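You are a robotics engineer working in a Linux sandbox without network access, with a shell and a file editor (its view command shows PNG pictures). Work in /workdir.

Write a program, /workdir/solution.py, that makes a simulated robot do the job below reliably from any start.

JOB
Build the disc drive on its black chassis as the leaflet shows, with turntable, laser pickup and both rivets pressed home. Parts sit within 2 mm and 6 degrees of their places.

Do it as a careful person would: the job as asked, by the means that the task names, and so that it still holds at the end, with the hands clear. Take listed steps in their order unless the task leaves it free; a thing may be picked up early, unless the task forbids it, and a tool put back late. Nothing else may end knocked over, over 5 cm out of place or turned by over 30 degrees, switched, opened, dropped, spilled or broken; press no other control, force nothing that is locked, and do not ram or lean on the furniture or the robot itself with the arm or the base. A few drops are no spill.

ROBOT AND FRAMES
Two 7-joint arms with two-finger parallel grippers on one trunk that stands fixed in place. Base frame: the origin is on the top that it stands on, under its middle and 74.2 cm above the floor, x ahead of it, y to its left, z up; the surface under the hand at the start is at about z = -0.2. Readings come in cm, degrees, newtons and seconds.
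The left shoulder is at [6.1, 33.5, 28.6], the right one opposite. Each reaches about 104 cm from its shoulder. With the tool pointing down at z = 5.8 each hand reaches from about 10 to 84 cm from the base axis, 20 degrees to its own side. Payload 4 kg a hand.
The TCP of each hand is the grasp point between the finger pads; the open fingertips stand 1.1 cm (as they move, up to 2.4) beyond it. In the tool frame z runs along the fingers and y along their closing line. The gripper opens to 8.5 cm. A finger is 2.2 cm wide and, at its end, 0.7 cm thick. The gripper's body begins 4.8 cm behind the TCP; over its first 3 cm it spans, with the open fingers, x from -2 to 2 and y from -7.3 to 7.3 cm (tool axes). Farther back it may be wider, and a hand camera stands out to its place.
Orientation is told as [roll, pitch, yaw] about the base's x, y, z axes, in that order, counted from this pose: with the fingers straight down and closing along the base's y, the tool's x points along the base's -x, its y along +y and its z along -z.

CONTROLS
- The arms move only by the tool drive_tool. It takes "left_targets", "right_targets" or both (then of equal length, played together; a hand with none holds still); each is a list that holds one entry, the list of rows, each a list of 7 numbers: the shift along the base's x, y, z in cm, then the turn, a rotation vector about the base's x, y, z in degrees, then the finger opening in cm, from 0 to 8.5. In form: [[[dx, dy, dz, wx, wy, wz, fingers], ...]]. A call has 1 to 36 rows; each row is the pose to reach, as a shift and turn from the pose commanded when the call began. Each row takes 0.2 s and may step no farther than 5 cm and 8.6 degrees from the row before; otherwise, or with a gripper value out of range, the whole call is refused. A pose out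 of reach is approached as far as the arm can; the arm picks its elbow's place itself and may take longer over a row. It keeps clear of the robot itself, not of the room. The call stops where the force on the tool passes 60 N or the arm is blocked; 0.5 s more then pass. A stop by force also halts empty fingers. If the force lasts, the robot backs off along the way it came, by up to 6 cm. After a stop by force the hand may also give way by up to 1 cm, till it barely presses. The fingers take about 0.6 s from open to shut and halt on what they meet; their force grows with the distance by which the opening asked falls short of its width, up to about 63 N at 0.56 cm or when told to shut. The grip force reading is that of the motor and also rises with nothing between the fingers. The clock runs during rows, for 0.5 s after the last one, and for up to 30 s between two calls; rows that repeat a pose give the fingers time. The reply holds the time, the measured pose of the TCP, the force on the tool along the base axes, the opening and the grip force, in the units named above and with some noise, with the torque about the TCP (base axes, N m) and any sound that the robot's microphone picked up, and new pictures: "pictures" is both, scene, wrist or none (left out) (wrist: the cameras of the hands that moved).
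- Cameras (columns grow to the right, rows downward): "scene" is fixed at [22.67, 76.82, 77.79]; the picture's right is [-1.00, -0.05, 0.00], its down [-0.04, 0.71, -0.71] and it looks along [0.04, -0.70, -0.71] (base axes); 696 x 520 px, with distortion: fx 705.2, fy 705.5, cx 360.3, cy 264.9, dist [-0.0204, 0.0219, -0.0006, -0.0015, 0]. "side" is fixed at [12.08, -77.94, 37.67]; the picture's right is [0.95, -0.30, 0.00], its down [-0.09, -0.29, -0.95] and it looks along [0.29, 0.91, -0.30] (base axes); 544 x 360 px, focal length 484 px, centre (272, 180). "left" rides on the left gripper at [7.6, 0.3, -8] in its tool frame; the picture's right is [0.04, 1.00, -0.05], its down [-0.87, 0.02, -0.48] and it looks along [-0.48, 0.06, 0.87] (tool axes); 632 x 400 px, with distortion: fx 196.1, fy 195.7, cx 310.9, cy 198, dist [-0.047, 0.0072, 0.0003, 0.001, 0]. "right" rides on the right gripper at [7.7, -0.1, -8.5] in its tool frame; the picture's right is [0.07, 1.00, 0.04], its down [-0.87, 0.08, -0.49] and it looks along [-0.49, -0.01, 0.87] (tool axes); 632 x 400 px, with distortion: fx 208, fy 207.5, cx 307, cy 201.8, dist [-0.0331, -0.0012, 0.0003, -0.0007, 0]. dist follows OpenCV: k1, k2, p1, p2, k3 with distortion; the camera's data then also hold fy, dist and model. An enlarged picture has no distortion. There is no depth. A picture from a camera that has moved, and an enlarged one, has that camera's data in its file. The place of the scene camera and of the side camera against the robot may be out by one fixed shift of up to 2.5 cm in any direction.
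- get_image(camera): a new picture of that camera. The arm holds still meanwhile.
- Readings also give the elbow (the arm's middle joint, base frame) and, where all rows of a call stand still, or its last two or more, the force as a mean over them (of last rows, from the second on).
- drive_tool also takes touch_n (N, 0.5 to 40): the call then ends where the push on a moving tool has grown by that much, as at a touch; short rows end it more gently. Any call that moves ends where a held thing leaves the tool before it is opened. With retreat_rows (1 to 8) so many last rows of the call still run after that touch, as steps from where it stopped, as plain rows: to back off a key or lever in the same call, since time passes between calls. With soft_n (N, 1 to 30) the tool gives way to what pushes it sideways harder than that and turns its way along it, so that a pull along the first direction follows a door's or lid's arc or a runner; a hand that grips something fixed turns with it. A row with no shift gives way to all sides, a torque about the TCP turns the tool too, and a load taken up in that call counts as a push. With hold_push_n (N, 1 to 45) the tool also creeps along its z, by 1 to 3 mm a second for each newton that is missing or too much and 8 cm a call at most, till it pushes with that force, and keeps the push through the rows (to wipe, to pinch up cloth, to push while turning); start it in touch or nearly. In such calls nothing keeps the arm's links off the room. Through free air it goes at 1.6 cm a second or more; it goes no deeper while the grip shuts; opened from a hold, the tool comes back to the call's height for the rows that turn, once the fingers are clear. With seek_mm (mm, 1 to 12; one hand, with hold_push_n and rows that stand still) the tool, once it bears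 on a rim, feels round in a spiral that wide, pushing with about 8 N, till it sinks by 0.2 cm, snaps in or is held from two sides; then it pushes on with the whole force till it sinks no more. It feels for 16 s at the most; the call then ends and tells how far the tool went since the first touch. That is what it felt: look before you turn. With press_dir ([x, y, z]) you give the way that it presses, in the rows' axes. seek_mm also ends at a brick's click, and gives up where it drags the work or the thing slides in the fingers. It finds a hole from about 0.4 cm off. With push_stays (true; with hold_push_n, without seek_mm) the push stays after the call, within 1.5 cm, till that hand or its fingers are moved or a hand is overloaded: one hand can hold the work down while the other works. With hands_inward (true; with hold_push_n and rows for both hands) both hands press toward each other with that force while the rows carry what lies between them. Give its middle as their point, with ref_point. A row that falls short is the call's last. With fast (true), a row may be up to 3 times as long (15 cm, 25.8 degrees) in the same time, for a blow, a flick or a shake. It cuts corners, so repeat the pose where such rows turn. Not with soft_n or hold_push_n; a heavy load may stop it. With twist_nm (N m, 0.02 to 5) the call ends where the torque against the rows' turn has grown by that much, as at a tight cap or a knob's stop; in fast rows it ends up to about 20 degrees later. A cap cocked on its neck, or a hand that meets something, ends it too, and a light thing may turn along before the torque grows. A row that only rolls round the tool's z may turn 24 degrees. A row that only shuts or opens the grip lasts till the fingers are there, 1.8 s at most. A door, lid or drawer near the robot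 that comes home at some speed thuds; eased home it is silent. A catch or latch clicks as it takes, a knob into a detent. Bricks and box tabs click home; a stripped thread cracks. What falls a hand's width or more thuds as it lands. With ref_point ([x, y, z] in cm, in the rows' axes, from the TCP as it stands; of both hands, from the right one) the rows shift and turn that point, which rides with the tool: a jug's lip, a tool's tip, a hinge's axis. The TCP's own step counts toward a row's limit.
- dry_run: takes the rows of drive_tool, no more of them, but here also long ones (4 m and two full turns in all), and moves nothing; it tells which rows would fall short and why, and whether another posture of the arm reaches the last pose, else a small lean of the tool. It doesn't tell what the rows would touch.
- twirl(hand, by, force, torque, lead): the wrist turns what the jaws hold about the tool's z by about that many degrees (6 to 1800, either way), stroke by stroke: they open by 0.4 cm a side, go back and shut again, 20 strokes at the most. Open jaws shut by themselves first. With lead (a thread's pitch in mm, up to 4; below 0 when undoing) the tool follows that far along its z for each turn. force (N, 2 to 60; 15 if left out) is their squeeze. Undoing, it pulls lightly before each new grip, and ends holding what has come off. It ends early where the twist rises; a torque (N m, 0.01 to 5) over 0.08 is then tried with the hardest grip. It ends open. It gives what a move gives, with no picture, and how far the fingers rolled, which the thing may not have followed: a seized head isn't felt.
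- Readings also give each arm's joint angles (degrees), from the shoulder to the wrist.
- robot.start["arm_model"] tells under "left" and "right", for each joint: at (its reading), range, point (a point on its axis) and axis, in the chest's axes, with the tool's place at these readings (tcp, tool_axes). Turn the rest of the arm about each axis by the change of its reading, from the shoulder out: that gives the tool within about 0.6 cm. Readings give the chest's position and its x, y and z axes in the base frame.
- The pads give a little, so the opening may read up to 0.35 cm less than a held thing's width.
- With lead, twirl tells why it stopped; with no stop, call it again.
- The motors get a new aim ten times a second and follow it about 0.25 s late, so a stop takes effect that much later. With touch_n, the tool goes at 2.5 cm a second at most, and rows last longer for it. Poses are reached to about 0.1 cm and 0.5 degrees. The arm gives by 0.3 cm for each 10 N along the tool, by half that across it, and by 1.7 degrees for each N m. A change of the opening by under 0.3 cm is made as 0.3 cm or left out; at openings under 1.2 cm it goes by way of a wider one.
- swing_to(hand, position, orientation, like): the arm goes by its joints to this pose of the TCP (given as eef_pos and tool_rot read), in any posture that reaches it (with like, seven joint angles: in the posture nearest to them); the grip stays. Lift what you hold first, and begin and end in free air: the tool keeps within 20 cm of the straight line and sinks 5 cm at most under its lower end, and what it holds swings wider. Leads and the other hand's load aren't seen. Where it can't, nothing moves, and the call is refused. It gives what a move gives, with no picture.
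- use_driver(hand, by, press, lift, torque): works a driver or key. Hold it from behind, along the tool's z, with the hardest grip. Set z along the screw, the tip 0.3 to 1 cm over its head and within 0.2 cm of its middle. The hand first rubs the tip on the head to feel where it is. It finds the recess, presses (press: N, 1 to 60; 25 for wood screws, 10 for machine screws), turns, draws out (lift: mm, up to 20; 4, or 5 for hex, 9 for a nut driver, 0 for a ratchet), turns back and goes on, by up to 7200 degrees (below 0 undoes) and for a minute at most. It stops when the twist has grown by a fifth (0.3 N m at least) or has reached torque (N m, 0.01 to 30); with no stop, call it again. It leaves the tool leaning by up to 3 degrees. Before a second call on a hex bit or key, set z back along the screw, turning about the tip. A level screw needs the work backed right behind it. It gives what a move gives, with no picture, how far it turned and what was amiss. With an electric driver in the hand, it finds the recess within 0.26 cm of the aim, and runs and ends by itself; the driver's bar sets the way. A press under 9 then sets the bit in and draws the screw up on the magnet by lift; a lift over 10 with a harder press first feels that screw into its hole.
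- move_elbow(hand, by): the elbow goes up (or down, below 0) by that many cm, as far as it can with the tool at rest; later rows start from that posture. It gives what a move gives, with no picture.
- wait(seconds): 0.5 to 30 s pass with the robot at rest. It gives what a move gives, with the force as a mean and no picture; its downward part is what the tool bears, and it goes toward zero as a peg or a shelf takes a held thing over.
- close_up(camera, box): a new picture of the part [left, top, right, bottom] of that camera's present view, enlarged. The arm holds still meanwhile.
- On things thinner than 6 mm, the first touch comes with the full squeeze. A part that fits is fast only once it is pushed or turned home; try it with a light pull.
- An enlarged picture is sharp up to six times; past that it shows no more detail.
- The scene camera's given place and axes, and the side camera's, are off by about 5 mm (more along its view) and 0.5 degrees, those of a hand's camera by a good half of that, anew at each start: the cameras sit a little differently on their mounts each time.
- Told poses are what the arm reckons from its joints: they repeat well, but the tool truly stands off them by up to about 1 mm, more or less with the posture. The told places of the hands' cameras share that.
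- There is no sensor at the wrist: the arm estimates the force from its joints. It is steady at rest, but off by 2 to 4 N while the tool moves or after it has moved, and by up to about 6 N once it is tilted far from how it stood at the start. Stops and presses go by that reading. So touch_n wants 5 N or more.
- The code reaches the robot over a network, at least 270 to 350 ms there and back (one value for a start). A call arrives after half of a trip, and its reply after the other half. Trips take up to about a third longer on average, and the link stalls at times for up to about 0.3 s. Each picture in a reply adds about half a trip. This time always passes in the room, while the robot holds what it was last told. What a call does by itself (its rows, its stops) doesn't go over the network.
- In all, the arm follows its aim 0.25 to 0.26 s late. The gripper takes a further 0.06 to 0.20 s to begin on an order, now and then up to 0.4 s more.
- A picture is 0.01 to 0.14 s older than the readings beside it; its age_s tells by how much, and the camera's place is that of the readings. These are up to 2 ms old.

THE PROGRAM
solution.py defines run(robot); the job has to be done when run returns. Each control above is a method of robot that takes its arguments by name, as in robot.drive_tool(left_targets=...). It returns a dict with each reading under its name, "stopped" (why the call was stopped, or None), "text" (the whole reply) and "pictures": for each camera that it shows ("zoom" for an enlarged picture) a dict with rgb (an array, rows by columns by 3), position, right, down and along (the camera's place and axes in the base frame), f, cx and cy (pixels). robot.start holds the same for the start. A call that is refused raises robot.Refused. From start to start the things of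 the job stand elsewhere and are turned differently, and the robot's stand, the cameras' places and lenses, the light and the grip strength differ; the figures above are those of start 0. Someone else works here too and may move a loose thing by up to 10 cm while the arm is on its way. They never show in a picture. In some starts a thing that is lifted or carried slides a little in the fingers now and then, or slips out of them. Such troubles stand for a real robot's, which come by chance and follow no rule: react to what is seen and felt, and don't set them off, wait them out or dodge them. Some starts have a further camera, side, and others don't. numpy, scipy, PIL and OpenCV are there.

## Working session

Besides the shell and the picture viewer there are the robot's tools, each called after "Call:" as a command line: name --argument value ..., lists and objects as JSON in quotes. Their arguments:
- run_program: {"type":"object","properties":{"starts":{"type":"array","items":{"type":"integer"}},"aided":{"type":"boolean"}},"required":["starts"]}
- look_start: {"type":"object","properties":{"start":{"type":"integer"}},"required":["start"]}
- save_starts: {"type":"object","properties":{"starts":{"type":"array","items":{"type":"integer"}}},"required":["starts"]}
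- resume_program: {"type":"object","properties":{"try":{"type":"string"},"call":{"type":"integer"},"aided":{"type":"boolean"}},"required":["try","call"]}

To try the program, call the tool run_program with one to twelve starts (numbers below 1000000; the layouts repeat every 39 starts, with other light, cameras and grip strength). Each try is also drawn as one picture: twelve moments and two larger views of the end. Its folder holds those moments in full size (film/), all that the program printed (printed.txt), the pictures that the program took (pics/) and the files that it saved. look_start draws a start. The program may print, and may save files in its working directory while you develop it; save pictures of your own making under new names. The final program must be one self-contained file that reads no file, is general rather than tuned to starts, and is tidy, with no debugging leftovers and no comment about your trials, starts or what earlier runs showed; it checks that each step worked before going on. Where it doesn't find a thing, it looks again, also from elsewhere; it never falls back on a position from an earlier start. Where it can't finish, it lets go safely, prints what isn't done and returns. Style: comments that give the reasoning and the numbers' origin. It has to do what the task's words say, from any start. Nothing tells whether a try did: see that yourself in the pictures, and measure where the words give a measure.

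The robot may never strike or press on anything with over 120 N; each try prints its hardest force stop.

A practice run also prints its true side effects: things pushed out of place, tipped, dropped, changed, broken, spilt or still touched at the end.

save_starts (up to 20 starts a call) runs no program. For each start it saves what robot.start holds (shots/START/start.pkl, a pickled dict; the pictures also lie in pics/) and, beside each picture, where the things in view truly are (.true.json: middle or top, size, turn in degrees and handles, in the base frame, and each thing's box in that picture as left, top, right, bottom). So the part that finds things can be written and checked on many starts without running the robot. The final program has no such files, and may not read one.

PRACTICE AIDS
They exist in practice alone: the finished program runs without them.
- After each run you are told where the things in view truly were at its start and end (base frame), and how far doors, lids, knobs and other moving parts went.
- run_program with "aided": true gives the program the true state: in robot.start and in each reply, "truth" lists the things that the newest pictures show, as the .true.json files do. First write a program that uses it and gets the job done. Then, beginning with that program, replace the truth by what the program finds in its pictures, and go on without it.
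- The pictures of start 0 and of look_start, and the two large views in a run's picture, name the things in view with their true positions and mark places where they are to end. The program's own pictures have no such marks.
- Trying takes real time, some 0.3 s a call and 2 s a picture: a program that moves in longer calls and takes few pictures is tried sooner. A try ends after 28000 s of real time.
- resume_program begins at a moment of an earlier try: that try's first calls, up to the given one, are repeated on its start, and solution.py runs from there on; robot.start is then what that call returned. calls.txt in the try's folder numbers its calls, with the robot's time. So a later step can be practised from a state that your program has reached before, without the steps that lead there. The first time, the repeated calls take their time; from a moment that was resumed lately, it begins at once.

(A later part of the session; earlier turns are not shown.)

```bash
cd /workdir && cat dev/src/30_vision.py dev/src/70_survey.py
```

```text
# ------------------------------------------------------------------------------------------------
# Pictures, and fitting models to them
# ------------------------------------------------------------------------------------------------

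FINE = 30       # pixels to the cm beyond which faint edges drown in the grain
COARSE = 7.5    # pixels to the cm at which a gear's teeth, 0.27 apart, merge into a round edge


class Picture:
    """A picture without distortion, with the camera's pose and the things that may block its view."""

    def __init__(self, rgb, camera, f, centre, blockers=(), valid=1):
        self.rgb, self.camera, self.f, self.centre = rgb, camera, f, np.array(centre, float)
        self.blockers = list(blockers)
        self.valid = np.pad(np.ones(np.subtract(rgb.shape[:2], 4), np.uint8), 2) * valid

    @property
    def eye(self):
        return self.camera[:3, 3]

    def project(self, points):
        p = (points - self.eye) @ self.camera[:3, :3]
        return self.f * p[..., :2] / np.maximum(p[..., 2:], 0.1) + self.centre

    def rays(self, pixels):
        p = (np.asarray(pixels, float) - self.centre) / self.f
        return p @ self.camera[:3, :2].T + self.camera[:3, 2]

    def on_plane(self, pixels, point, normal=Z):
        rays = self.rays(pixels)
        return self.eye + rays * np.asarray((point - self.eye) @ normal / (rays @ normal))[..., None]

    def pixels_per_cm(self, point):
        return self.f / max((point - self.eye) @ self.camera[:3, 2], 1.0)

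    def contains(self, pixels):
        column, row = np.clip(np.rint(pixels).astype(int), 0, np.array(self.valid.shape[::-1]) - 1).T
        return self.valid[row, column] > 0

    def colour(self, pixels):
        """The median colour of these pixels."""
        column, row = np.clip(np.rint(pixels).astype(int), 0, np.array(self.valid.shape[::-1]) - 1).T
        return np.median(self.rgb[row, column], 0)

    def facing(self, point, radius, per_cm, normal=None):
        """The surroundings of a point at per_cm pixels to the cm, as if the camera had been turned to
        look squarely at a plane with this normal, or else straight at the point."""
        normal = unit(self.eye - point) if normal is None else normal
        camera = moved(self.camera, turned=swing(self.camera[:3, 2], -normal))
        p, half = apply(inv(camera), point), int(radius * per_cm)
        f, centre = per_cm * p[2], half - per_cm * p[:2]
        warp = lens_matrix(f, centre) @ (inv(camera) @ self.camera)[:3, :3] @ inv(lens_matrix(self.f, self.centre))
        # Warping at a multiple of the size and averaging down keeps fine patterns from turning into noise.
        k = int(np.ceil(self.pixels_per_cm(point) / per_cm - 0.2)) or 1
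        size = np.array([2 * half + 1] * 2)
        rgb = cv2.warpPerspective(self.rgb, lens_matrix(k, [(k - 1) / 2] * 2) @ warp, k * size,
                                  flags=cv2.INTER_CUBIC, borderMode=cv2.BORDER_REPLICATE)
        valid = cv2.warpPerspective(self.valid, warp, size, flags=cv2.INTER_NEAREST)
        return Picture(cv2.resize(rgb, size, interpolation=cv2.INTER_AREA), camera, f, centre, self.blockers, valid)

    def tensor(self):
        """For each pixel the squared colour gradient, and its direction as a doubled angle.

        The doubled angle makes dark-to-light and light-to-dark edges alike: with glare a grey part
        can be either against its ground. The unit is the weakest gradient that counts as an edge.
        """
        image = cv2.GaussianBlur(16 * np.sqrt(self.rgb.astype(np.float32) + 10), (0, 0), 0.8)
        gx = cv2.Scharr(image, cv2.CV_32F, 1, 0, scale=1 / 32)
        gy = cv2.Scharr(image, cv2.CV_32F, 0, 1, scale=1 / 32)
        xx, yy, xy = (np.einsum('ijk,ijk->ij', a, b) * self.valid for a, b in ((gx, gx), (gy, gy), (gx, gy)))
        grain = np.percentile((xx + yy)[self.valid > 0][::7], 30) if self.valid.any() else 0
        return np.dstack([xx + yy, xx - yy, 2 * xy]) / np.float32(2.0 + 5 * min(grain, 4.0))

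    def overlap(self, a, b):
        """Whether the balls round two bodies overlap in the picture."""
        sights = a.middle - self.eye, b.middle - self.eye
        return norm(unit(sights[0]) - unit(sights[1])) < a.radius / norm(sights[0]) + b.radius / norm(sights[1])

    def inset(self, body, pixels):
        """How many pixels deep these pixels lie inside the body's silhouette, drawn 160 steps wide."""
        pieces = [self.project(body.world(corners)) for corners in body.shape.pieces]
        low = np.concatenate(pieces).min(0)
        k = 160 / (np.concatenate(pieces) - low).max()
        mask = np.zeros((166, 166), np.uint8)
        for corners in pieces:
            cv2.fillConvexPoly(mask, cv2.convexHull(np.rint((corners - low) * k + 3).astype(np.int32)), 1)
        column, row = np.clip(np.rint((pixels - low) * k + 3), 0, 165).astype(int).T
        return (cv2.distanceTransform(mask, cv2.DIST_L2, 3)[row, column] - 2.5) / k

    def outline(self, body):
        """The body's edges as this picture should show them: points, their pixels and normals, and
        which of them lie on the silhouette. Edges too close together to be told apart count once."""
        eye = body.local(self.eye)
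        points, tangents = body.shape.edges(eye)
        per_cm = self.pixels_per_cm(body.middle)
        if body.shape.toothed and per_cm > 1.3 * COARSE:    # only the hub has smooth edges
            hub = norm(points[:, :2]) < body.shape.cones[-1, 2] + 0.01
            points, tangents = points[hub], tangents[hub]
        world = body.world(points)
        pixels = self.project(world)
        inset = self.inset(body, pixels)
        keep = np.flatnonzero(self.contains(pixels) & ((inset <= 0) | (inset > 2)))
        keep = keep[~body.shape.hides(points[keep], eye)]
        for other in self.blockers:
            if self.overlap(body, other):
                keep = keep[~other.hides(world[keep], self.eye, grow=-0.08)]
        keep = keep[np.argsort(inset[keep])]
        cells = pixels[keep] // max(body.shape.spacing * per_cm, 1.5)
        keep = keep[np.unique(cells @ (1, 9999), return_index=True)[1]]
        along = unit(self.project(world[keep] + 0.01 * tangents[keep] @ body.pose[:3, :3].T) - pixels[keep])
        return world[keep], pixels[keep], np.c_[-along[:, 1], along[:, 0]], inset[keep] <= 0

    def edges_across(self, pixels, normals, reach):
        """Edges met along each normal: their offsets in pixels and their strengths from 0 to 1."""
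        steps = np.arange(-reach - 1, reach + 2, dtype=np.float32)
        where = (pixels[:, None] + steps[:, None] * normals[:, None]).astype(np.float32)
        t = cv2.remap(self.tensor, where, None, cv2.INTER_CUBIC)
        cos2, sin2 = doubled(normals).T
        aligned = t[..., 1] * cos2[:, None] + t[..., 2] * sin2[:, None]
        slope = np.sqrt(np.maximum(t[..., 0] + aligned, 0))
        a, b, c = slope[:, :-2], slope[:, 1:-1], slope[:, 2:]
        strength = np.clip(aligned / (abs(t[..., 0]) + 1), 0, 1)[:, 1:-1] ** 2 * ((b > a) & (b >= c))
        return steps[1:-1] + np.clip((c - a) / (2 * np.maximum(2 * b - a - c, 1e-6)), -0.5, 0.5), strength


def lens_matrix(f, centre):
    return np.array([[f, 0, centre[0]], [0, f, centre[1]], [0, 0, 1.0]])


def doubled(normals):
    return np.c_[normals[:, 0] ** 2 - normals[:, 1] ** 2, 2 * normals[:, 0] * normals[:, 1]]


def stakes(outer):
    """What an edge point loses if it isn't seen; it wins 1 if it is. Inner edges often don't show."""
    return np.where(outer, 1.2, 0.3)


def slide(picture, body, reach, normal=Z):
    """Slides a body by up to reach in a plane, to where its edges score best: (score, body)."""
    _, pixels, normals, outer = picture.outline(body)
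    if len(pixels) < 12:
        return -np.inf, body
    r = int(reach * picture.pixels_per_cm(body.middle)) + 1
    pixels = np.rint(pixels).astype(int)
    low, high = pixels.min(0), pixels.max(0) + 1
    template = np.zeros((*(high - low)[::-1], 2), np.float32)
    template[pixels[:, 1] - low[1], pixels[:, 0] - low[0]] = doubled(normals) * (1 + stakes(outer))[:, None]
    t = cv2.copyMakeBorder(picture.tensor, r, r, r, r, cv2.BORDER_CONSTANT)[low[1]:high[1] + 2 * r, low[0]:high[0] + 2 * r]
    _, best, _, where = cv2.minMaxLoc(cv2.matchTemplate(t[..., 1:] / (t[..., :1] + 4), template, cv2.TM_CCORR))
    middle = body.middle
    to = picture.on_plane(picture.project(middle) + where - r, middle, normal)
    # A rough pose misses many edges by a pixel or two, so it stakes only half.
    return best - stakes(outer).sum() / 2, body.at(moved(body.pose, to - middle))


class Fit:
    """A body laid over pictures. match is the share of its edges that they show, rim the share of its
    silhouette; score also grows with how much of the pictures it explains."""

    def __init__(self, body, shown=np.zeros(0), outer=np.zeros(0, bool)):
        self.body = body
        self.match = shown.sum() / max(len(shown), 1)
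        self.rim = shown[outer].sum() / max(outer.sum(), 1)
        self.score = (shown - (1 - shown) * stakes(outer)).sum()


def fit(pictures, body, freedom, reach=0.25, expected=None, axes=np.eye(3)):
    """Refines a body's pose till its edges lie on those of the pictures.

    freedom gives the standard deviations of the shift and turn from the expected pose, along axes.
    Each edge point looks for its edge within a distance that shrinks from reach to about a pixel.
    """
    expected = body.pose if expected is None else expected
    root = np.kron(np.eye(2), axes) / np.asarray(freedom, float)
    prior = root @ root.T
    if body.shape.toothed:
        pictures = pictures + [picture.facing(body.middle, body.radius + 2, COARSE) for picture in pictures]
    for reaches in ((reach, 0.7 * reach, 0.5 * reach), (0.35 * reach, 0.25 * reach, 0.18 * reach), (0.12 * reach, 0, 0)):
        views, outers = [], []
        for picture in pictures:
            world, pixels, normals, outer = picture.outline(body)
            if len(world) < 12:
                continue
            outers.append(outer)
            per_cm = picture.pixels_per_cm(body.middle)
            # How far each edge point moves along its normal, in pixels, per cm and per degree.
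            depth = (world - picture.eye) @ picture.camera[:3, 2]
            lean = ((pixels - picture.centre) * normals).sum(1)
            slope = np.c_[picture.f * normals, -lean] @ picture.camera[:3, :3].T / depth[:, None]
            jacobian = np.c_[slope, np.radians(np.cross(world - body.pose[:3, 3], slope))]
            views.append((per_cm, jacobian, *picture.edges_across(pixels, normals, int(2 * reaches[0] * per_cm) + 3)))
        if not views:
            return Fit(body)
        step, drift = np.zeros(6), change(expected, body.pose)
        for r in reaches:
            information, pull, shown = np.zeros((6, 6)), np.zeros(6), []
            for per_cm, jacobian, offsets, strength in views:
                width = max(r * per_cm, 0.015 * per_cm, 1.0)
                weights = strength * np.exp(-0.5 * ((offsets - (jacobian @ step)[:, None]) / width) ** 2)
                best = (np.arange(len(weights)), weights.argmax(1))
                shown.append(weights[best])
                # Neighbouring points share their errors, so a picture counts as 40 readings at most.
                w = weights[best] * min(1.0, 40 / len(weights)) / (0.5 * width) ** 2
                information += (jacobian.T * w) @ jacobian
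                pull += (jacobian.T * w) @ offsets[best]
            step = np.linalg.solve(information + prior, pull - prior @ drift)
        body = body.at(moved(body.pose, step[:3], step[3:]))
    return Fit(body, np.concatenate(shown), np.concatenate(outers))


def passes_for(rgb, colour):
    hue, saturation, _ = colorsys.rgb_to_hsv(*rgb)
    middle, stray, palest, deepest = COLOURS[colour]
    return abs(wrap(360 * hue - middle)) <= stray and palest <= saturation <= deepest


def spots(picture, radius):
    """Patches of about this radius (in pixels) that differ from what lies round them.

    The contrast is the second weakest of twelve directions, so edges and cables don't count, while
    a rivet's head does in spite of its shank.
    """
    image = cv2.GaussianBlur(np.sqrt(picture.rgb.astype(np.float32) + 10), (0, 0), radius / 3)
    steps = np.array([image - cv2.warpAffine(image, np.c_[np.eye(2), way], image.shape[1::-1],
                                             borderMode=cv2.BORDER_REPLICATE) for way in 1.7 * radius * circle(12)])
    contrast = np.sort((steps * unit(steps.mean(0))).sum(3), 0)[1]
    peaks = (contrast > 1.0) & (contrast == cv2.dilate(contrast, np.ones((2 * int(radius) + 1,) * 2, np.uint8)))
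    return list(np.argwhere(peaks)[:, ::-1])


def attitudes(shape, any_way):
    """Turns that cover the ways a shape may lie, closely enough for fit() to take over.
    Unless any_way is set, a flat part is taken to lie face up, or tilted over an edge at most."""
    if shape.round:
        rings = [(0, 1), (25, 6), (55, 10), (90, 18), (120, 12), (155, 6), (180, 1)]
        rings = rings[:4 if shape.twofold else 7 if any_way or shape is RIVET else 2]
        return [turn(360 * i / n * Z) @ turn(tilt * Y) for tilt, n in rings for i in range(n)]
    small = shape.radius < 3
    faces = [0 * X, 180 * X] + [90 * X, -90 * X, 90 * Y, -90 * Y] * small
    return [turn(yaw * Z) @ turn(face) for face in faces[:None if any_way else 1]
            for yaw in range(0, 180 if shape.twofold else 360, 15 if small else 5)]


def best_of(fits):
    return max(fits, key=lambda found: found.score)


def refit(picture, expected, freedom, rises, axes=np.eye(3)):
    """The best Fit of a body near its expected pose, looked for at each of these heights above it."""
    rough = [fit([picture], expected.at(moved(expected.pose, rise * Z)), freedom, reach, expected.pose, axes).body
             for rise in rises for reach in (0.2, 0.45)]
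    return best_of(fit([picture], body, freedom, 0.12, expected.pose, axes) for body in rough)


def home_in(pictures, body, freedom):
    return fit(pictures, fit(pictures, body, freedom, 0.4).body, freedom, 0.2)


def triangulate(first, second, body, freedom):
    """The Fit to two pictures of a body whose distance the first left in doubt. Told poses are out by
    up to 0.1 cm, so the second camera is shifted till the two lines of sight meet."""
    sight = unit(body.middle - first.eye)
    seen = best_of(home_in([second], body.at(moved(body.pose, farther * sight)), freedom) for farther in (0, -0.9, 0.9)).body
    other = unit(seen.middle - second.eye)
    across = unit(np.cross(sight, other))
    farther, nearer, gap = np.linalg.lstsq(np.c_[sight, other, across], seen.middle - body.middle, rcond=0.02)[0]
    second.camera = moved(second.camera, -np.clip(gap, -0.25, 0.25) * across)
    return best_of(fit([first, second], guess.at(moved(guess.pose, body.middle + farther * sight - guess.middle)), freedom, 0.2)
                   for guess in (body, seen, body.levelled()))


def recognise(picture, shape, size, foot, reach, any_way=False):
    """The best Fit of a shape that lies within reach of foot, a point on the ground."""
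    span = size * shape.radius
    view = picture.facing(foot, reach + span + 1, np.clip(19 / span, 6, 14), Z)
    tries = []
    for attitude in attitudes(shape, any_way):
        body = Body(shape, attitude, size)
        middle = picture.on_plane(picture.project(foot), foot + (body.middle[2] - body.lowest) * Z)
        tries.append(slide(view, body.at(moved(attitude, middle - body.middle)), reach))
    tries.sort(key=lambda entry: -entry[0])
    freedom = (1, 1, 0.35, 15, 15, 15) if span < 4 else (1, 1, 0.3, 3, 3, 5)
    best = best_of(fit([picture], body, freedom, 0.3) for _, body in tries[:6 if any_way else 3])
    return fit([picture], best.body, freedom, 0.15)


def locate(picture, guess, reach, per_cm, normal=Z):
    """Fits a body whose turn is about known, but whose place may be off by reach in any direction."""
    view = picture.facing(guess.middle, guess.radius + reach, per_cm, normal)
    sight = unit(picture.eye - guess.middle)
    tries = sorted((slide(view, guess.at(moved(guess.pose, nearer * sight)), reach, normal)
                    for nearer in np.linspace(-reach, reach, 9)), key=lambda entry: -entry[0])
    best = best_of(fit([picture], body, (1, 1, 1, 0.3, 0.3, 1), 2.2 / per_cm) for _, body in tries[:2])
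    return fit([picture], best.body, (1, 1, 1, 1, 1, 1), 1.1 / per_cm)


# ------------------------------------------------------------------------------------------------
# Finding the parts
# ------------------------------------------------------------------------------------------------

# Middles of the pictures that cover the board and its surroundings, in the chassis's frame.
TILES = [(-27, 8), (-27, -13), (-9, -13), (-9, 8), (9, 8), (9, -13), (27, -13), (27, 8)]
MORE_TILES = [(x, y) for x in (-36, -18, 0, 18, 36) for y in (12, -3, -20)]


def convincing(found, part, picture):
    """Whether a Fit shows this part: enough of its outline is there, round the right colour.
    Grey tells little, so a grey part has to show more edges, unless its coloured mark shows."""
    if found.rim < 0.42:
        return False
    body = found.body
    picture = picture.facing(body.middle, 1.5 * body.radius, COARSE if part.shape.toothed else 15)
    _, pixels, _, outer = picture.outline(body)
    if outer.sum() < 8:
        return False
    middle = picture.project(body.middle)
    inside, outside = (picture.colour(middle + k * (pixels[outer] - middle)) for k in (0.75, 1.3))
    marked = part.mark and passes_for(picture.colour(picture.project(body.world(part.mark[1])) + 2 * circle(8)), part.mark[0])
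    return (found.score > (12 if part.colour != 'grey' else 25 if marked else 45 * np.sqrt(part.shape.radius))
            and passes_for(inside, part.colour) and (part.colour != 'white' or inside.sum() > 1.1 * outside.sum()))


def stood(body, level, eye):
    """A body slid along the line of sight from eye till it stands on this level."""
    sight = eye - body.middle
    return body.at(moved(body.pose, sight * (level - body.lowest) / sight[2]))


class Survey:
    """Keeps track of where the loose parts lie."""

    def __init__(self, room):
        self.room = room
        self.loose = list(PARTS)
        self.lost_at = {}
        self.failed_from = []       # where the camera was when an inspection last failed
        self.size = room.things['chassis'].size

    def missing(self):
        return [part for part in self.loose if part not in self.room.things]

    def behind(self, picture, pixel):
        """Where a pixel's ray first meets a known thing, and that thing's name; None for the top."""
        points = picture.on_plane(pixel, np.outer(self.room.table + np.arange(10, -0.01, -0.1), Z))
        hits = [(np.argmax(inside), name) for name, body in self.room.things.items()
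                if (inside := body.distance(points, 0.1) < 0.05).any()]
        index, name = min(hits, key=lambda hit: hit[0], default=(-1, None))
        return points[index], name

    def unclaimed(self, part, body, eye):
        """Whether a body that was seen from eye is more than a second sight of a known thing."""
        points = body.middle + 0.7 * (body.world(body.shape.points[::5]) - body.middle)
        beyond = body.middle + 4 * unit(body.middle - eye)
        for name, other in self.room.things.items():
            if name in PARTS and (name.like(part) or name in self.loose) and other.hides(beyond[None], eye):
                return False
            if name != 'board' and (other.distance(points, 0.1) < 0).mean() > 0.3:
                return False
        return True

    def scan(self, point, radius, any_way=False):
        """Looks for the missing parts within radius of a point. With any_way they may also have fallen:
        on any face, and onto the assembly."""
        picture = self.room.see(point, radius + 1.5)
        per_cm = picture.pixels_per_cm(point)
        finds = []

        def look_for(parts, foot, reach):
            for i, part in enumerate(parts):
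                if not any(part.like(other) for other in parts[:i]):
                    found = recognise(picture, part.shape, self.size, foot, reach, any_way)
                    if convincing(found, part, picture):
                        finds.append((found.score, part, stood(found.body, foot[2], picture.eye)))

        look_for([part for part in self.missing() if part.shape.radius > 4], point, radius)
        for pixel in spots(picture, 0.6 * per_cm) + spots(picture, 1.5 * per_cm):
            foot, name = self.behind(picture, pixel)
            beside = any(body.hides(foot[None], picture.eye, 0.3) for body in picture.blockers)
            if norm(foot - point) > radius or name in ('leaflet', 'stands', *self.loose) or beside and not any_way:
                continue
            colour = picture.colour(pixel + 0.45 * per_cm * circle(16))
            look_for([part for part in self.missing() if part.shape.radius < 4
                      and (part.colour == 'grey' or passes_for(colour, part.colour))], foot, 1.2)
        # A hub can pass for a small part, so the fit that explains more takes a place first.
        for _, kind, body in sorted(finds, key=lambda find: -find[0]):
            part = next((part for part in self.missing() if part.like(kind)), None)
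            if part and self.unclaimed(part, body, picture.eye):
                self.room.things[part] = body

    def sweep(self, points, radius, any_way=False, wanted=PARTS):
        """Scans round one point after another till none of the wanted parts is missing."""
        for point in points:
            if not set(wanted) & set(self.missing()):
                return
            try:
                if not self.room.in_view(point, 3.2 * radius):
                    self.room.view_from(point, 3.2 * radius)
            except Trouble:
                continue
            self.scan(point, radius, any_way)

    def on_board(self, tiles):
        return [apply(self.room.things['board'].pose, (x, y, 0)) for x, y in tiles]

    def take_stock(self):
        """Finds all loose parts afresh."""
        for part in self.loose:
            self.room.things.pop(part, None)
        way = 1 if self.room.arm.side == 'left' else -1
        self.sweep(self.on_board(TILES[::way]), 14)
        self.sweep(self.on_board(MORE_TILES[::-way]), 12, any_way=True)

    def search(self, part):
        """Finds a part that has fallen or been moved, and its neighbours: first near where it last was,
        then everywhere."""
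        if part in self.lost_at:
            foot = np.r_[self.lost_at[part][:2], self.room.things['board'].pose[2, 3]]
            for radius in 7, 13:
                self.sweep([foot], radius, True, self.lost_at)
            self.sweep(foot + np.c_[6 * circle(4), [0] * 4], 8, True, self.lost_at)
        if part in self.missing():
            self.take_stock()
        if part in self.missing():
            raise Trouble('the %s is nowhere to be seen' % part.name)

    def choose(self, part, point):
        """Of two loose parts that are alike, makes the one nearer to a point this part: it may be in the way."""
        things = self.room.things
        if part in things:
            twin = min((other for other in self.loose if other.like(part) and other in things),
                       key=lambda other: norm(things[other].middle - point))
            things[part], things[twin] = things[twin], things[part]

    def lose(self, part, point):
        """Forgets where a part is; and those near it, which it or the fingers may have shifted."""
        things = self.room.things
        for other in self.loose:
            if other is part or other in things and things[other].distance(point[None])[0] < 4:
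                things.pop(other, None)
                self.lost_at[other] = point

    def grounded(self, pictures, body, part):
        """Sets a body on the surface that it nearly lies on, and flat if it nearly is, or if nothing
        could prop it up. Pictures tell distance and tilt least well, and this takes that doubt out."""
        room, points = self.room, body.world(body.shape.points)
        board = room.things['board']
        over_board = np.mean(board.distance(points * (1, 1, 0) + room.table * Z) < 0.01)
        level = board.pose[2, 3] if over_board > 0.5 else room.table
        if (abs(room.things['chassis'].local(body.middle)[:2]) < (10.5, 6.5)).all():
            level += self.size * FLOOR
        propped = 0 < over_board < 0.75 or room.space(points, part).min() < 0.2
        flat = angle(body.axis, body.levelled().axis) < (13 / body.radius if propped else 15) and abs(body.lowest - level) < 0.6
        if flat:
            body = body.levelled()
        elif propped:
            level = min(level, room.table, key=lambda level: abs(level - body.lowest))
        if body.lowest > room.table and abs(body.lowest - level) > (0.25 if propped and not flat else 0.7):
            return body
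        tilt = 0.02 if flat else 1
        return fit(pictures, stood(body, level, pictures[0].eye), (0.3, 0.3, 0.002, tilt, tilt, 3), 0.12).body

    def inspect(self, part):
        """Measures how a part lies, from close by and from two sides."""
        room = self.room
        if part in self.missing():
            self.search(part)
        body, pictures = room.things[part], []
        freedom = (0.7, 0.7, 0.7, *[20 / body.radius] * 3)
        while len(pictures) < 2:
            room.view_from(body.middle, 19 + body.radius, unlike=[picture.eye for picture in pictures] or self.failed_from)
            picture = room.see(body.middle, body.radius + 2.5, part)
            if pictures:
                found = triangulate(pictures[0], picture, body, freedom)
            else:
                foot = picture.on_plane(picture.project(body.middle), body.lowest * Z)
                found = best_of([home_in([picture], body, freedom),
                                 recognise(picture, part.shape, self.size, foot, 2, part in self.lost_at)])
            pictures.append(picture)
            dbg('inspect', found.match, found.rim, found.score)
            if not (convincing(found, part, picture) if len(pictures) == 1 else found.match > 0.4):
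                show(picture, found.body)
                self.failed_from = [picture.eye for picture in pictures]
                self.lose(part, body.middle)
                raise Trouble("the %s isn't where it was" % part.name)
            body = found.body
        self.failed_from = []
        room.things[part] = self.grounded(pictures, body, part)
        return room.things[part]
```

```bash
cd /workdir && cat dev/src/40_arm.py dev/src/80_plan.py
```

```text
# ------------------------------------------------------------------------------------------------
# The hand and the arm
# ------------------------------------------------------------------------------------------------

DOWN = np.diag([-1.0, 1, -1, 1])                # the tool's axes at zero roll, pitch and yaw
UPPER_ARM, FOREARM, WRIST = 42.08, 31.44, 30.95  # between the joints of arm_model, and on to the TCP
PAD_WIDTH, PAD_THICK, WIDEST = 2.2, 0.72, 8.5
HIGH = 36.0     # a TCP height at which the fingers pass over the leaflet, the tallest thing about
SIGHT = unit(np.array([0, -0.27, 1]))           # where in a camera's view things are best looked at
# The pale sides of the shut pads, in the tool frame. They show how the camera really sits on the hand.
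PLATES = Shape(0.06).box((1.09, 1.1), (0.09, 0.565), (-1.21, 2.22)).box((1.09, 1.1), (-0.565, -0.09), (-1.21, 2.22))


class Trouble(Exception):
    """A step didn't go as planned."""


def fingertip(opening):
    """How far the tips stand beyond the TCP: they swing on 5.7 cm links, from 2.4 shut to 1.1 open."""
    return 2.4 + 5.7 * (np.sqrt(1 - (opening / 11.4 - 0.103) ** 2) - 1)


def hand_shape(opening):
    """The hand as far as it blocks its own camera's view, drawn a little large."""
    shape, gap, tip = Shape(1), opening / 2, fingertip(opening)
    for side in (-1, 1):
        for half, ys, zs in ((1.22, (-0.12, 0.7), (tip - 3.8, tip + 0.05)), (0.9, (0, 1.5), (tip - 4, tip - 0.7)),
                             (1.5, (0, 3.3), (-9, tip - 3.6)), (2.1, (-1.0, 1.5), (-8, tip - 3.75))):
            shape.box((-half, half), side * (gap + np.array(ys)), zs)
    return shape.box((-2, 2), (-4, 4), (-12, -4.8))


def hand_balls(opening, camera):
    """The hand and wrist as balls (x, y, z, radius) in the tool frame, for keeping clear of things."""
    gap, tip = opening / 2, fingertip(opening)
    knuckle = np.array([5.5, -6.35]) + opening / WIDEST * np.array([0.7, -2.35])
    r = PAD_THICK / 2
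    finger = [(x, gap + r, tip - z, r) for x in (-0.74, -0.25, 0.25, 0.74) for z in (r, 0.9, 1.5, 2.3, 3.2)]
    finger += [(x, gap + y, tip, 0) for x in (-1.1, 1.1) for y in (0, PAD_THICK)]
    finger += [(x, gap + 0.92, tip - z, 0.55) for x in (-0.3, 0.3) for z in (1.4, 2.1, 2.9)]
    finger += [(x, gap + 0.75, tip - 4.45, 0.7) for x in (-1.35, -0.45, 0.45, 1.35)]
    finger += [(x, gap / 2 + 1.05, tip / 2 - 6.1, 1.0) for x in (-1.1, 1.1)]
    finger += [(x, gap + 2.55, tip - 5.1, 0.8) for x in (-0.7, 0.7)]
    finger += [(0, gap + 1.6, tip - 4.2, 0.95), (0, *knuckle, 1.5),
               (0, *(knuckle + (gap + 2.55, tip - 5.1)) / 2, 1.5)]
    balls = [(x, side * y, z, r) for side in (-1, 1) for x, y, z, r in finger]
    balls += [(x, y, z, 3.4) for x in (-1.5, 1.5) for y in (-1.5, 1.5) for z in (-9.7, -12.5)]
    balls += [(0, 0, -7.5, 2.7), (0, 0, -15.5, 5), (0, 0, -19, 5.2), (0, 0, -24, 5.8), (0, 0, -30, 7)]
    balls += [(*apply(camera, (0, 0, -1.2)), 3.3), (5, 0, -12, 2.5), *[(5.3, y, -17, 3) for y in (-3, 0, 3)]]
    return np.array(balls)


def skin(body):
    """Some points of a body, as balls without a radius."""
    return np.pad(body.world(body.shape.points[::8]), ((0, 0), (0, 1)))


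class Arm:
    def __init__(self, robot, side):
        self.robot, self.side = robot, side
        start = robot.start
        model = start['arm_model'][side]
        self.shoulder = np.add(start['chest position'], (*model['point'][0][:2], model['point'][1][2]))
        out = turn(np.sign(self.shoulder[1]) * 45 * Z)     # parked, it points away from the work
        self.park = shift(self.shoulder * (1, 1, 0)) @ out @ shift((46, 0, HIGH)) @ turn(180 * Z) @ DOWN
        self.roll_sense = np.sign(model['axis'][6][2])    # how the last joint's reading follows the yaw
        self.snaps = 0              # how many push fits have been heard to go home
        self.note(start)
        self.command, self.readings = self.pose, 1
        self.opening = WIDEST       # as asked for; width is as measured
        self.held = None            # the body in the fingers, in the tool frame
        self.lens = start['pictures'].get(side) or robot.get_image(camera=side)['pictures'][side]
        self.told_mount = inv(self.pose) @ camera_pose(self.lens)
        self.mount = self.told_mount
        self.gains = np.ones(3)     # the camera's white balance
        self.doubt = 0              # grows if its told poses disagree, or it falls short of its goals

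    def note(self, reply):
        self.reply = reply
        self.snaps += 'snap' in str(reply.get('heard'))
        self.pose = shift(reply[self.side + '_eef_pos'])
        self.pose[:3, :3] = Rotation.from_euler('xyz', reply[self.side + '_tool_rot'], degrees=True).as_matrix()
        self.pose = self.pose @ DOWN
        self.width = reply[self.side + '_width']
        self.grip = reply[self.side + '_gripper_force']
        self.force = np.array(reply[self.side + '_force'])
        self.joints = np.array(reply[self.side + '_joint angles'])
        self.elbow = np.array(reply[self.side + '_elbow'])

    @property
    def holding(self):
        return self.grip > 0.8 and self.width > 0.3

    @property
    def load(self):
        """The held body in the base frame."""
        return self.held.at(self.pose @ self.held.pose)

    def near(self, pose, cm, degrees):
        miss = change(self.pose, pose)
        return norm(miss[:3]) < cm and norm(miss[3:]) < degrees

    # Reach

    def wrist(self, poses):
        return poses[..., :3, 3] - WRIST * poses[..., :3, 2]

    def high_elbow(self, poses):
        """Where the elbow is for these tool poses when it stands as high as it can."""
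        out = self.wrist(poses) - self.shoulder
        far, along = norm(out)[..., None], unit(out)
        ahead = (UPPER_ARM ** 2 - FOREARM ** 2 + far ** 2) / (2 * far)
        rise = np.sqrt(np.maximum(UPPER_ARM ** 2 - ahead ** 2, 0))
        return self.shoulder + ahead * along + rise * unit(Z - along * along[..., 2:])

    def slack(self, poses):
        """By how many degrees the joints stay inside their ranges at these poses, with a high elbow.

        The wrist is also kept from lying straight or bending backward, and the upper arm from standing
        upright: there the joints may flip over into a posture that has its stops in the way.
        """
        wrist, elbow, pointing = self.wrist(poses), self.high_elbow(poses), poses[..., :3, 2]
        out, forearm = wrist - self.shoulder, unit(wrist - elbow)
        bend = np.degrees(np.arccos(np.clip((norm(out) ** 2 - UPPER_ARM ** 2 - FOREARM ** 2)
                                            / (2 * UPPER_ARM * FOREARM), -1, 1)))
        hinge = np.cross(forearm, pointing)
        pitch = angle(forearm, pointing)
        return np.min([145 - bend, (bend - 8) / 3, 117 - pitch, pitch - 16,
                       (120 - angle(hinge, np.cross(Z, out))) / 2,
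                       (168 - angle(hinge, -poses[..., :3, 1])) / 2,
                       86 - angle(elbow - self.shoulder, out * (1, 1, 0)),
                       norm(out[..., :2]) - 15], axis=0)

    def coordinates(self, poses):
        """Tool poses as distance and bearing from the shoulder, height, lean and yaw. The yaw counts on
        from the middle of the last joint's range. So an even change from one such set to another goes
        round the arm's base, and never through that joint's stop."""
        R, out = poses @ DOWN, poses[..., :2, 3] - self.shoulder[:2]
        middle = heading(self.wrist(poses) - self.shoulder) + 180
        lean = swing(Z, R[..., :3, 2])
        yaw = np.degrees(np.arctan2(R[..., 1, 0] - R[..., 0, 1], R[..., 0, 0] + R[..., 1, 1]))
        return np.stack([norm(out), heading(out), R[..., 2, 3], lean[..., 0], lean[..., 1], middle + wrap(yaw - middle)], -1)

    def pose_at(self, c):
        position = self.shoulder * (1, 1, 0) + apply(turn(c[1] * Z), (c[0], 0, c[2]))
        return shift(position) @ turn((c[3], c[4], 0)) @ turn(c[5] * Z) @ DOWN

    def effort(self, goal, start=None):
        """Roughly the seconds that a move takes; a degree of bearing is about a cm."""
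        d = self.coordinates(goal) - self.coordinates(self.pose if start is None else start)
        return norm(d[..., :3]) / 25 + (norm(d[..., 3:5]) + abs(d[..., 5])) / 60

    def steps(self, corners, cm, degrees):
        """Poses from one set of coordinates to the next, no farther apart than cm and degrees."""
        poses = []
        for a, b in zip(corners, corners[1:]):
            d = b - a
            length = norm(d[:3] * (1, np.radians(max(a[0], b[0])), 1))
            n = int(max(length / cm, (norm(d[3:5]) + abs(d[5])) / degrees)) + 1
            poses += [self.pose_at(a + d * (i + 1) / n) for i in range(n)]
        return np.array(poses)

    # Controls

    def drive(self, poses, **options):
        """Runs through these poses; tells why it stopped early, if it did.

        Rows count from the commanded pose, which isn't told. Each move ends some 0.05 cm off it, so it is
        followed by a running mean of the readings, and taken from them afresh after a stop.
        """
        for first in range(0, len(poses), 36):
            batch = poses[first:first + 36]
            rows = [[*map(float, change(self.command, pose)), float(self.opening)] for pose in batch]
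            self.note(self.robot.drive_tool(**{self.side + '_targets': [rows]}, **options))
            sound = not self.reply['stopped'] and self.near(batch[-1], 0.3, 1.5)
            self.readings = min(self.readings + 1, 5) if sound else 1
            self.command = moved(batch[-1], *np.split(change(batch[-1], self.pose) / self.readings, 2))
            if self.reply['stopped']:
                return self.reply['stopped']
        return None

    def straight(self, pose, cm=4.0, **options):
        d = change(self.command, pose)
        n = int(max(norm(d[:3]) / cm, norm(d[3:]) / 8)) + 1
        return self.drive([moved(self.command, *np.split(d * (i + 1) / n, 2)) for i in range(n)], **options)

    def settle(self, pose, within):
        """Goes to a pose close by, and corrects till the readings show it no farther aside than this."""
        for _ in range(5):
            self.straight(pose, 0.6)
            if norm(change(self.pose, pose)[:2]) < within:
                break

    def fingers(self, opening):
        self.opening = float(np.clip(opening, 0, WIDEST))
        self.note(self.robot.drive_tool(**{self.side + '_targets': [[[0, 0, 0, 0, 0, 0, self.opening]]]}))

    def raise_elbow(self, allowed=1.3):
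        """The elbow drifts sideways as the tool turns, while slack() counts on a high one."""
        sag = self.high_elbow(self.pose)[2] - self.elbow[2]
        if sag > allowed:
            self.note(self.robot.move_elbow(hand=self.side, by=float(sag + 1)))

    def reach_out(self, radius, spin=0):
        """Takes the hand up high, to this distance from the shoulder's upright axis."""
        out = unit((self.pose[:3, 3] - self.shoulder)[:2])
        goal = np.r_[self.shoulder[:2] + radius * out, HIGH]
        self.straight(moved(self.pose, goal - self.pose[:3, 3], spin * Z))

    def unflip(self):
        """With its second joint below zero the shoulder is flipped, and soon meets a stop. It comes
        right if the elbow goes round by the side to behind the shoulder, and from there over the top."""
        for _ in range(3):
            if self.joints[1] > 0:
                break
            if self.high_elbow(self.pose)[2] - self.elbow[2] < 3:
                self.note(self.robot.move_elbow(hand=self.side, by=-4.0))
            self.reach_out(22)
            self.raise_elbow(0.2)
            self.reach_out(44)

    def limber_up(self):
        """Gets from the start posture, whose last joint is near a stop, to the kind that slack() counts on."""
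        self.straight(moved(self.pose, (HIGH - self.pose[2, 3]) * Z))
        self.reach_out(44, -0.5 * self.joints[6] * self.roll_sense)
        self.unflip()
        self.raise_elbow()

    def look(self, point, radius):
        """An enlarged picture that shows at least radius round a point."""
        told = self.pose @ self.told_mount
        zoom = close_up(self.robot, self.side, self.lens, told, point, radius)
        self.pose = camera_pose(zoom) @ inv(self.told_mount)    # told to more digits than tool_rot
        rgb = np.clip(zoom['rgb'] * self.gains, 0, 255).astype(np.uint8)
        k = min(1.0, FINE * apply(inv(told), point)[2] / zoom['f'])
        return Picture(cv2.resize(rgb, None, fx=k, fy=k, interpolation=cv2.INTER_AREA), self.pose @ self.mount, k * zoom['f'],
                       (k * zoom['cx'] - 0.5, k * zoom['cy'] - 0.5), [Body(hand_shape(self.width), self.pose)])


def camera_pose(data):
    u, _, v = np.linalg.svd(np.c_[data['right'], data['down'], data['along']])
    T = shift(data['position'])
    T[:3, :3] = u @ v
    return T


def close_up(robot, name, lens, camera, point, radius):
    """Asks a camera for the part of its view round a point, enlarged six times at most."""
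    p = apply(inv(camera), point)
    size = np.array(lens['rgb'].shape[1::-1])
    if p[2] < 0.4 * norm(p):
        raise Trouble('the %s camera faces away from what it should see' % name)
    xy = p[:2] / p[2]
    k1, k2 = lens['dist'][:2] if 'dist' in lens else (0, 0)
    middle = lens['f'] * xy * (1 + k1 * (xy @ xy) + k2 * (xy @ xy) ** 2) + (lens['cx'], lens['cy'])
    half = size / 2 * np.clip(2 * radius * lens['f'] / p[2] * np.hypot(1, xy[1]) / size[1], 1 / 6, 1)
    middle = np.clip(middle, half, size - half)
    box = [int(v) for v in np.rint(np.r_[middle - half, middle + half])]
    return robot.close_up(camera=name, box=box)['pictures']['zoom']


# ------------------------------------------------------------------------------------------------
# Choosing a grip. Costs are on one rough scale, on which leaning the tool by 30 degrees costs 1.
# ------------------------------------------------------------------------------------------------

# Where a part may be let go: its poses and their costs, how far above them it may be released, from
# what height it is lowered, and how far the tool, and its camera's line of sight, may lean for that.
Goals = collections.namedtuple('Goals', 'poses costs lifts hover leans')
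# Where the tool takes or leaves a part, and how far the fingers may open there.
Stance = collections.namedtuple('Stance', 'pose opening lift')
Plan = collections.namedtuple('Plan', 'cost arm width pick place')
FLATTEST = 81, 90   # at these leans of the tool and of the line of sight, wrist and camera come down to the top
LIFT = 2.5          # how far a part is raised before it is carried off


def alike(body):
    """The poses in which a body looks as it does; a round one by steps, from that with a level y axis."""
    shape, middle = body.shape, shift(body.size * np.mean(body.shape.bounds, 0))
    turns = [np.eye(4)] + [middle @ turn(180 * (Y if shape.round else Z)) @ inv(middle)] * shape.twofold
    if shape.round:
        turns = [turn((heading(body.pose[2, :2]) + spin) * Z) @ T for T in turns for spin in range(0, 360, 15)]
    return body.pose @ np.array(turns)


def seat_goals(part, seat):
    """A part that is half way onto its pin drops, or can be pressed, the rest of the way.
    A low camera takes an error of height for one of place, so only a rivet, which can't be stood up
    first, is put in by a hand that leans far."""
    poses, entry = alike(seat), seat.size * part.entry
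    if part.shape is RIVET:     # it hovers high enough for its hole to show
        return Goals(poses, np.zeros(len(poses)), entry * 0.14 * np.arange(5), entry + 1.5, FLATTEST)
    return Goals(poses, np.zeros(len(poses)), entry * 0.14 * np.arange(4), entry + 1, (32, 46))


def awkwardness(room, body):
    """What it would cost the arms to come at a resting body, leaning by up to 25 degrees toward its top."""
    tool = shift(body.middle + 4 * Z) @ turn((heading(body.axis) + 180) * Z) @ DOWN
    tool = moved(tool, turned=swing(Z, Z + 0.47 * body.axis))[None]
    return sum(min(posture_costs(arm, tool)[0], 5) + 5 * (room.clearances(hand_balls(0, arm.mount), tool).min() < 0)
               for arm in room.arms)


def resting_goals(room, part, body):
    """Open spots on either half of the board, for a part that can't go to its seat in one grip.
    It should come out nearer to upright; a rivet can't stand on its point, so it is laid on its side."""
    poses, costs = [], []
    tilts = (-120, -90, -60, 60, 90, 120) if part.shape is RIVET else range(-150, 181, 30)
    for side in (-1, 1):
        grid = room.things['board'].world([(side * x, y, 0) for x in range(14, 25) for y in range(-11, 8)])
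        space = room.space(grid, part)
        spot = grid[np.argmax(np.minimum(space, body.radius + 6) - 0.01 * norm(grid - grid.mean(0)))]
        if space.max() < body.radius + 0.5:
            continue
        for yaw, tilt, axis in itertools.product(range(0, 360, 30), tilts, (Y,) if part.shape.round else (X, Y)):
            lying = body.at(turn(yaw * Z) @ turn(tilt * axis))
            poses.append(moved(lying.pose, spot - (*lying.middle[:2], lying.lowest)))
            tilt = min(abs(tilt), 180 - abs(tilt)) if part.shape is DAMPER else abs(tilt)
            if part.shape is RIVET:
                costs.append(((tilt - 90) / 20) ** 2 + awkwardness(room, body.at(poses[-1])))
            else:
                costs.append(0.15 * tilt)
    return Goals(np.reshape(poses, (-1, 4, 4)), np.array(costs), (0, 0.3, 0.7), 1.7, FLATTEST)


def grips(hold, size, pitch):
    """Tool poses in a part's frame that take a hold, pitched about the closing line: (cost, pose).
    The less of the hold's length lies well on the pads, the more it costs."""
    frame = moved(hold.frame, (size - 1) * hold.frame[:3, 3]) @ turn(pitch * Y) @ DOWN
    line = np.outer(np.linspace(-0.48, 0.48, 25) * size * hold.length, hold.frame[:3, 2] @ frame[:3, :3])
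    found = []
    for aside, depth in itertools.product(np.linspace(-0.84, 0.84, 9), np.arange(0.1, 1.35, 0.1)):
        contact = size * hold.length * np.mean((abs(line[:, 0] + aside) < PAD_WIDTH / 2 - 0.08) & (line[:, 2] < depth - 0.12))
        if contact > 0.28:
            found.append((hold.cost + 2 / contact + abs(aside) + 0.1 / depth,
                          frame @ shift((-aside, 0, depth - fingertip(size * hold.width)))))
    return found


def posture_costs(arm, tools, leans=FLATTEST):
    """The cost of a leaning tool, of a camera that looks at the fingertips more flatly than the 37 degrees
    of an upright one, and of nearing a joint's stop; at each pose and on the way up from it."""
    lean = angle(tools[:, :3, 2], -Z)
    glance = angle(tools[:, :3, :3] @ (fingertip(0) * Z - arm.mount[:3, 3]), -Z)
    slack = np.minimum(arm.slack(tools), arm.slack(shift(6 * Z) @ tools))
    costs = (lean / 30) ** 2 + (np.maximum(glance - 37, 0) / 25) ** 2 + 0.2 * np.maximum(15 - slack, 0)
    return np.where((lean < leans[0]) & (glance < leans[1]) & (slack > 2), costs, np.inf)


def stances(room, arm, part, width, tools, costs, lifts=(0,)):
    """Adds the cost of a tight spot to that of each tool pose, and gives each its Stance. To gain
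    room the fingers may open less, or stay higher."""
    shut = hand_balls(width, arm.mount)

    def tightness(todo, spare, lift):
        balls = np.r_[hand_balls(width + spare, arm.mount), shut[shut[:, 2] > fingertip(width) - 0.5]]
        gaps = room.clearances(balls, shift(lift * Z) @ tools[todo], part, far=0.3).min(1)
        return np.where(gaps > 0.06, 60 * (0.3 - gaps) ** 2, np.inf)

    totals, chosen = np.full(len(tools), np.inf), {}
    free = np.flatnonzero(costs < np.inf)
    free = free[tightness(free, 0.5, max(lifts)) < np.inf]
    for extra, spare, lift in sorted((6 * lift + 3 * (1 - spare), spare, lift) for spare in (1, 0.5) for lift in lifts):
        todo = free[costs[free] + extra < np.minimum(totals[free], totals.min(initial=np.inf) + 1)]
        if len(todo):
            for i, total in zip(todo, costs[todo] + extra + tightness(todo, spare, lift)):
                if total < totals[i]:
                    totals[i], chosen[i] = total, Stance(tools[i], width + spare, lift)
    return totals, chosen


def poised(tool):
    """The pose from which the fingers come down on a part: above it, and along the pads' faces."""
    closing = tool[:3, 1]
    return moved(tool, 2.2 * unit(Z - closing * closing[2]))


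def plan_move(room, part, goals, whim=0.0):
    """The cheapest Plan to take a part from where it lies to one of the goals in one grip, or None.

    Grips are tried in the order of what they cost at least. whim shakes up that order after a failure.
    """
    body, choices, dice = room.things[part], [], np.random.default_rng()
    lying = alike(body)
    handicap = {arm: 1.5 * (arm is not room.arm) + 4 * arm.doubt + 3 * whim * dice.random() for arm in room.arms}
    # Few grips fit both between a lying rivet and the board and between its head and the bridge.
    pitches = range(0, 181, 6) if part.shape is RIVET else range(0 if part.shape.round else -165, 181, 15)
    for hold, pitch in itertools.product(part.holds, pitches):
        family = grips(hold, body.size, pitch)
        for arm, flip in itertools.product(room.arms, (np.eye(4), turn(180 * Z)) if family else ()):
            picks, places = lying @ family[0][1] @ flip, goals.poses @ family[0][1] @ flip
            pairs = ((posture_costs(arm, picks) + 0.2 * arm.effort(picks) + whim * dice.random(len(picks)))[:, None]
                     + posture_costs(arm, places, goals.leans) + goals.costs + 0.4 * arm.effort(places, picks[:, None]) + handicap[arm])
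            least = pairs.min(initial=np.inf)
            choices += [(least + cost, cost, pairs, arm, body.size * hold.width, grip @ flip) for cost, grip in family]
    best = Plan(np.inf, *[None] * 4)
    for least, cost, pairs, arm, width, grip in sorted(choices, key=lambda choice: choice[0]):
        if least >= best.cost - 0.7:
            break
        balls = hand_balls(width + 0.4, arm.mount)
        if (body.distance(apply(body.pose @ grip, balls[:, :3])) - balls[:, 3]).min() < 0.12:
            continue
        costs = np.where(pairs + cost < best.cost, pairs + cost, np.inf)
        totals, picks = stances(room, arm, part, width, lying @ grip, costs.min(1))
        i = totals.argmin()
        if totals[i] >= best.cost:
            continue
        totals, places = stances(room, arm, part, width, goals.poses @ grip, costs[i] - costs[i].min() + totals[i], goals.lifts)
        j = totals.argmin()
        if totals[j] >= best.cost:
            continue
        # A way that is barred for one grip is barred for its whole family, which shares pairs.
        if room.route(arm, arm.command, poised(picks[i].pose), hand_balls(picks[i].opening, arm.mount)) is None:
            pairs[i] = np.inf
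        elif room.route(arm, moved(picks[i].pose, LIFT * Z), moved(places[j].pose, goals.hover * Z),
                        np.r_[balls, skin(body.at(inv(grip)))], part) is None:
            pairs[i, j] = np.inf
        else:
            best = Plan(totals[j], arm, width, picks[i], places[j])
    return best if best.arm else None


def plan_nudge(room, part):
    """A level push that takes a hemmed-in part out into the open: (arm, opening, start, end), or None.
    The inside of one finger pushes; where there is room, the other keeps the part from rolling on."""
    body, choices = room.things[part], []
    for way, stroke in itertools.product(np.pad(circle(24), ((0, 0), (0, 1))), (2, 4, 6, 9)):
        path = np.array([shift(far * way) for far in np.arange(0, stroke + 0.1, 0.5)])
        gaps = room.clearances(skin(body), shift(0.3 * Z) @ path, part).min(1)
        before, after = room.space(body.middle + np.outer((0, stroke), way), part) - body.radius
        if gaps.min() < min(gaps[0], 0) - 0.15 or after < min(before + 0.5, 2):
            continue
        extent = (body.world(body.shape.points) - body.middle) @ way
        openings = min(np.ptp(extent) + 0.7, WIDEST), WIDEST
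        for arm, opening, aside, yaw in itertools.product(room.arms, openings, (0, -0.45, 0.45, -0.9, 0.9), (-90, 90)):
            place = np.r_[body.middle[:2], body.lowest + 0.3 + fingertip(opening)] + (extent.min() - 0.3 + opening / 2) * way
            tools = path @ shift(place) @ turn((heading(way) + yaw) * Z) @ DOWN @ shift(aside * X)
            cost = 0.2 * stroke - 2 * min(after, 3) + 2 * abs(aside) + 0.3 * opening + posture_costs(arm, tools[[0, -1]]).sum()
            choices.append((cost, arm, opening, tools))
    for cost, arm, opening, tools in sorted(choices, key=lambda choice: choice[0]):
        balls = hand_balls(opening, arm.mount)
        if (cost < np.inf and room.clearances(balls, tools, part, far=0.3).min() > 0.08
                and room.route(arm, arm.command, poised(tools[0]), balls) is not None):
            return arm, opening, tools[0], tools[-1]
    return None


def plan_release(room, part, width, goals):
    """The best Stance in which to leave the part that the hand at work holds, or None."""
    arm = room.arm
    tools = goals.poses @ inv(arm.held.pose)
    costs = posture_costs(arm, tools) + goals.costs + arm.effort(tools)
    totals, places = stances(room, arm, part, width, tools, costs, goals.lifts)
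    return places[totals.argmin()] if places else None
```

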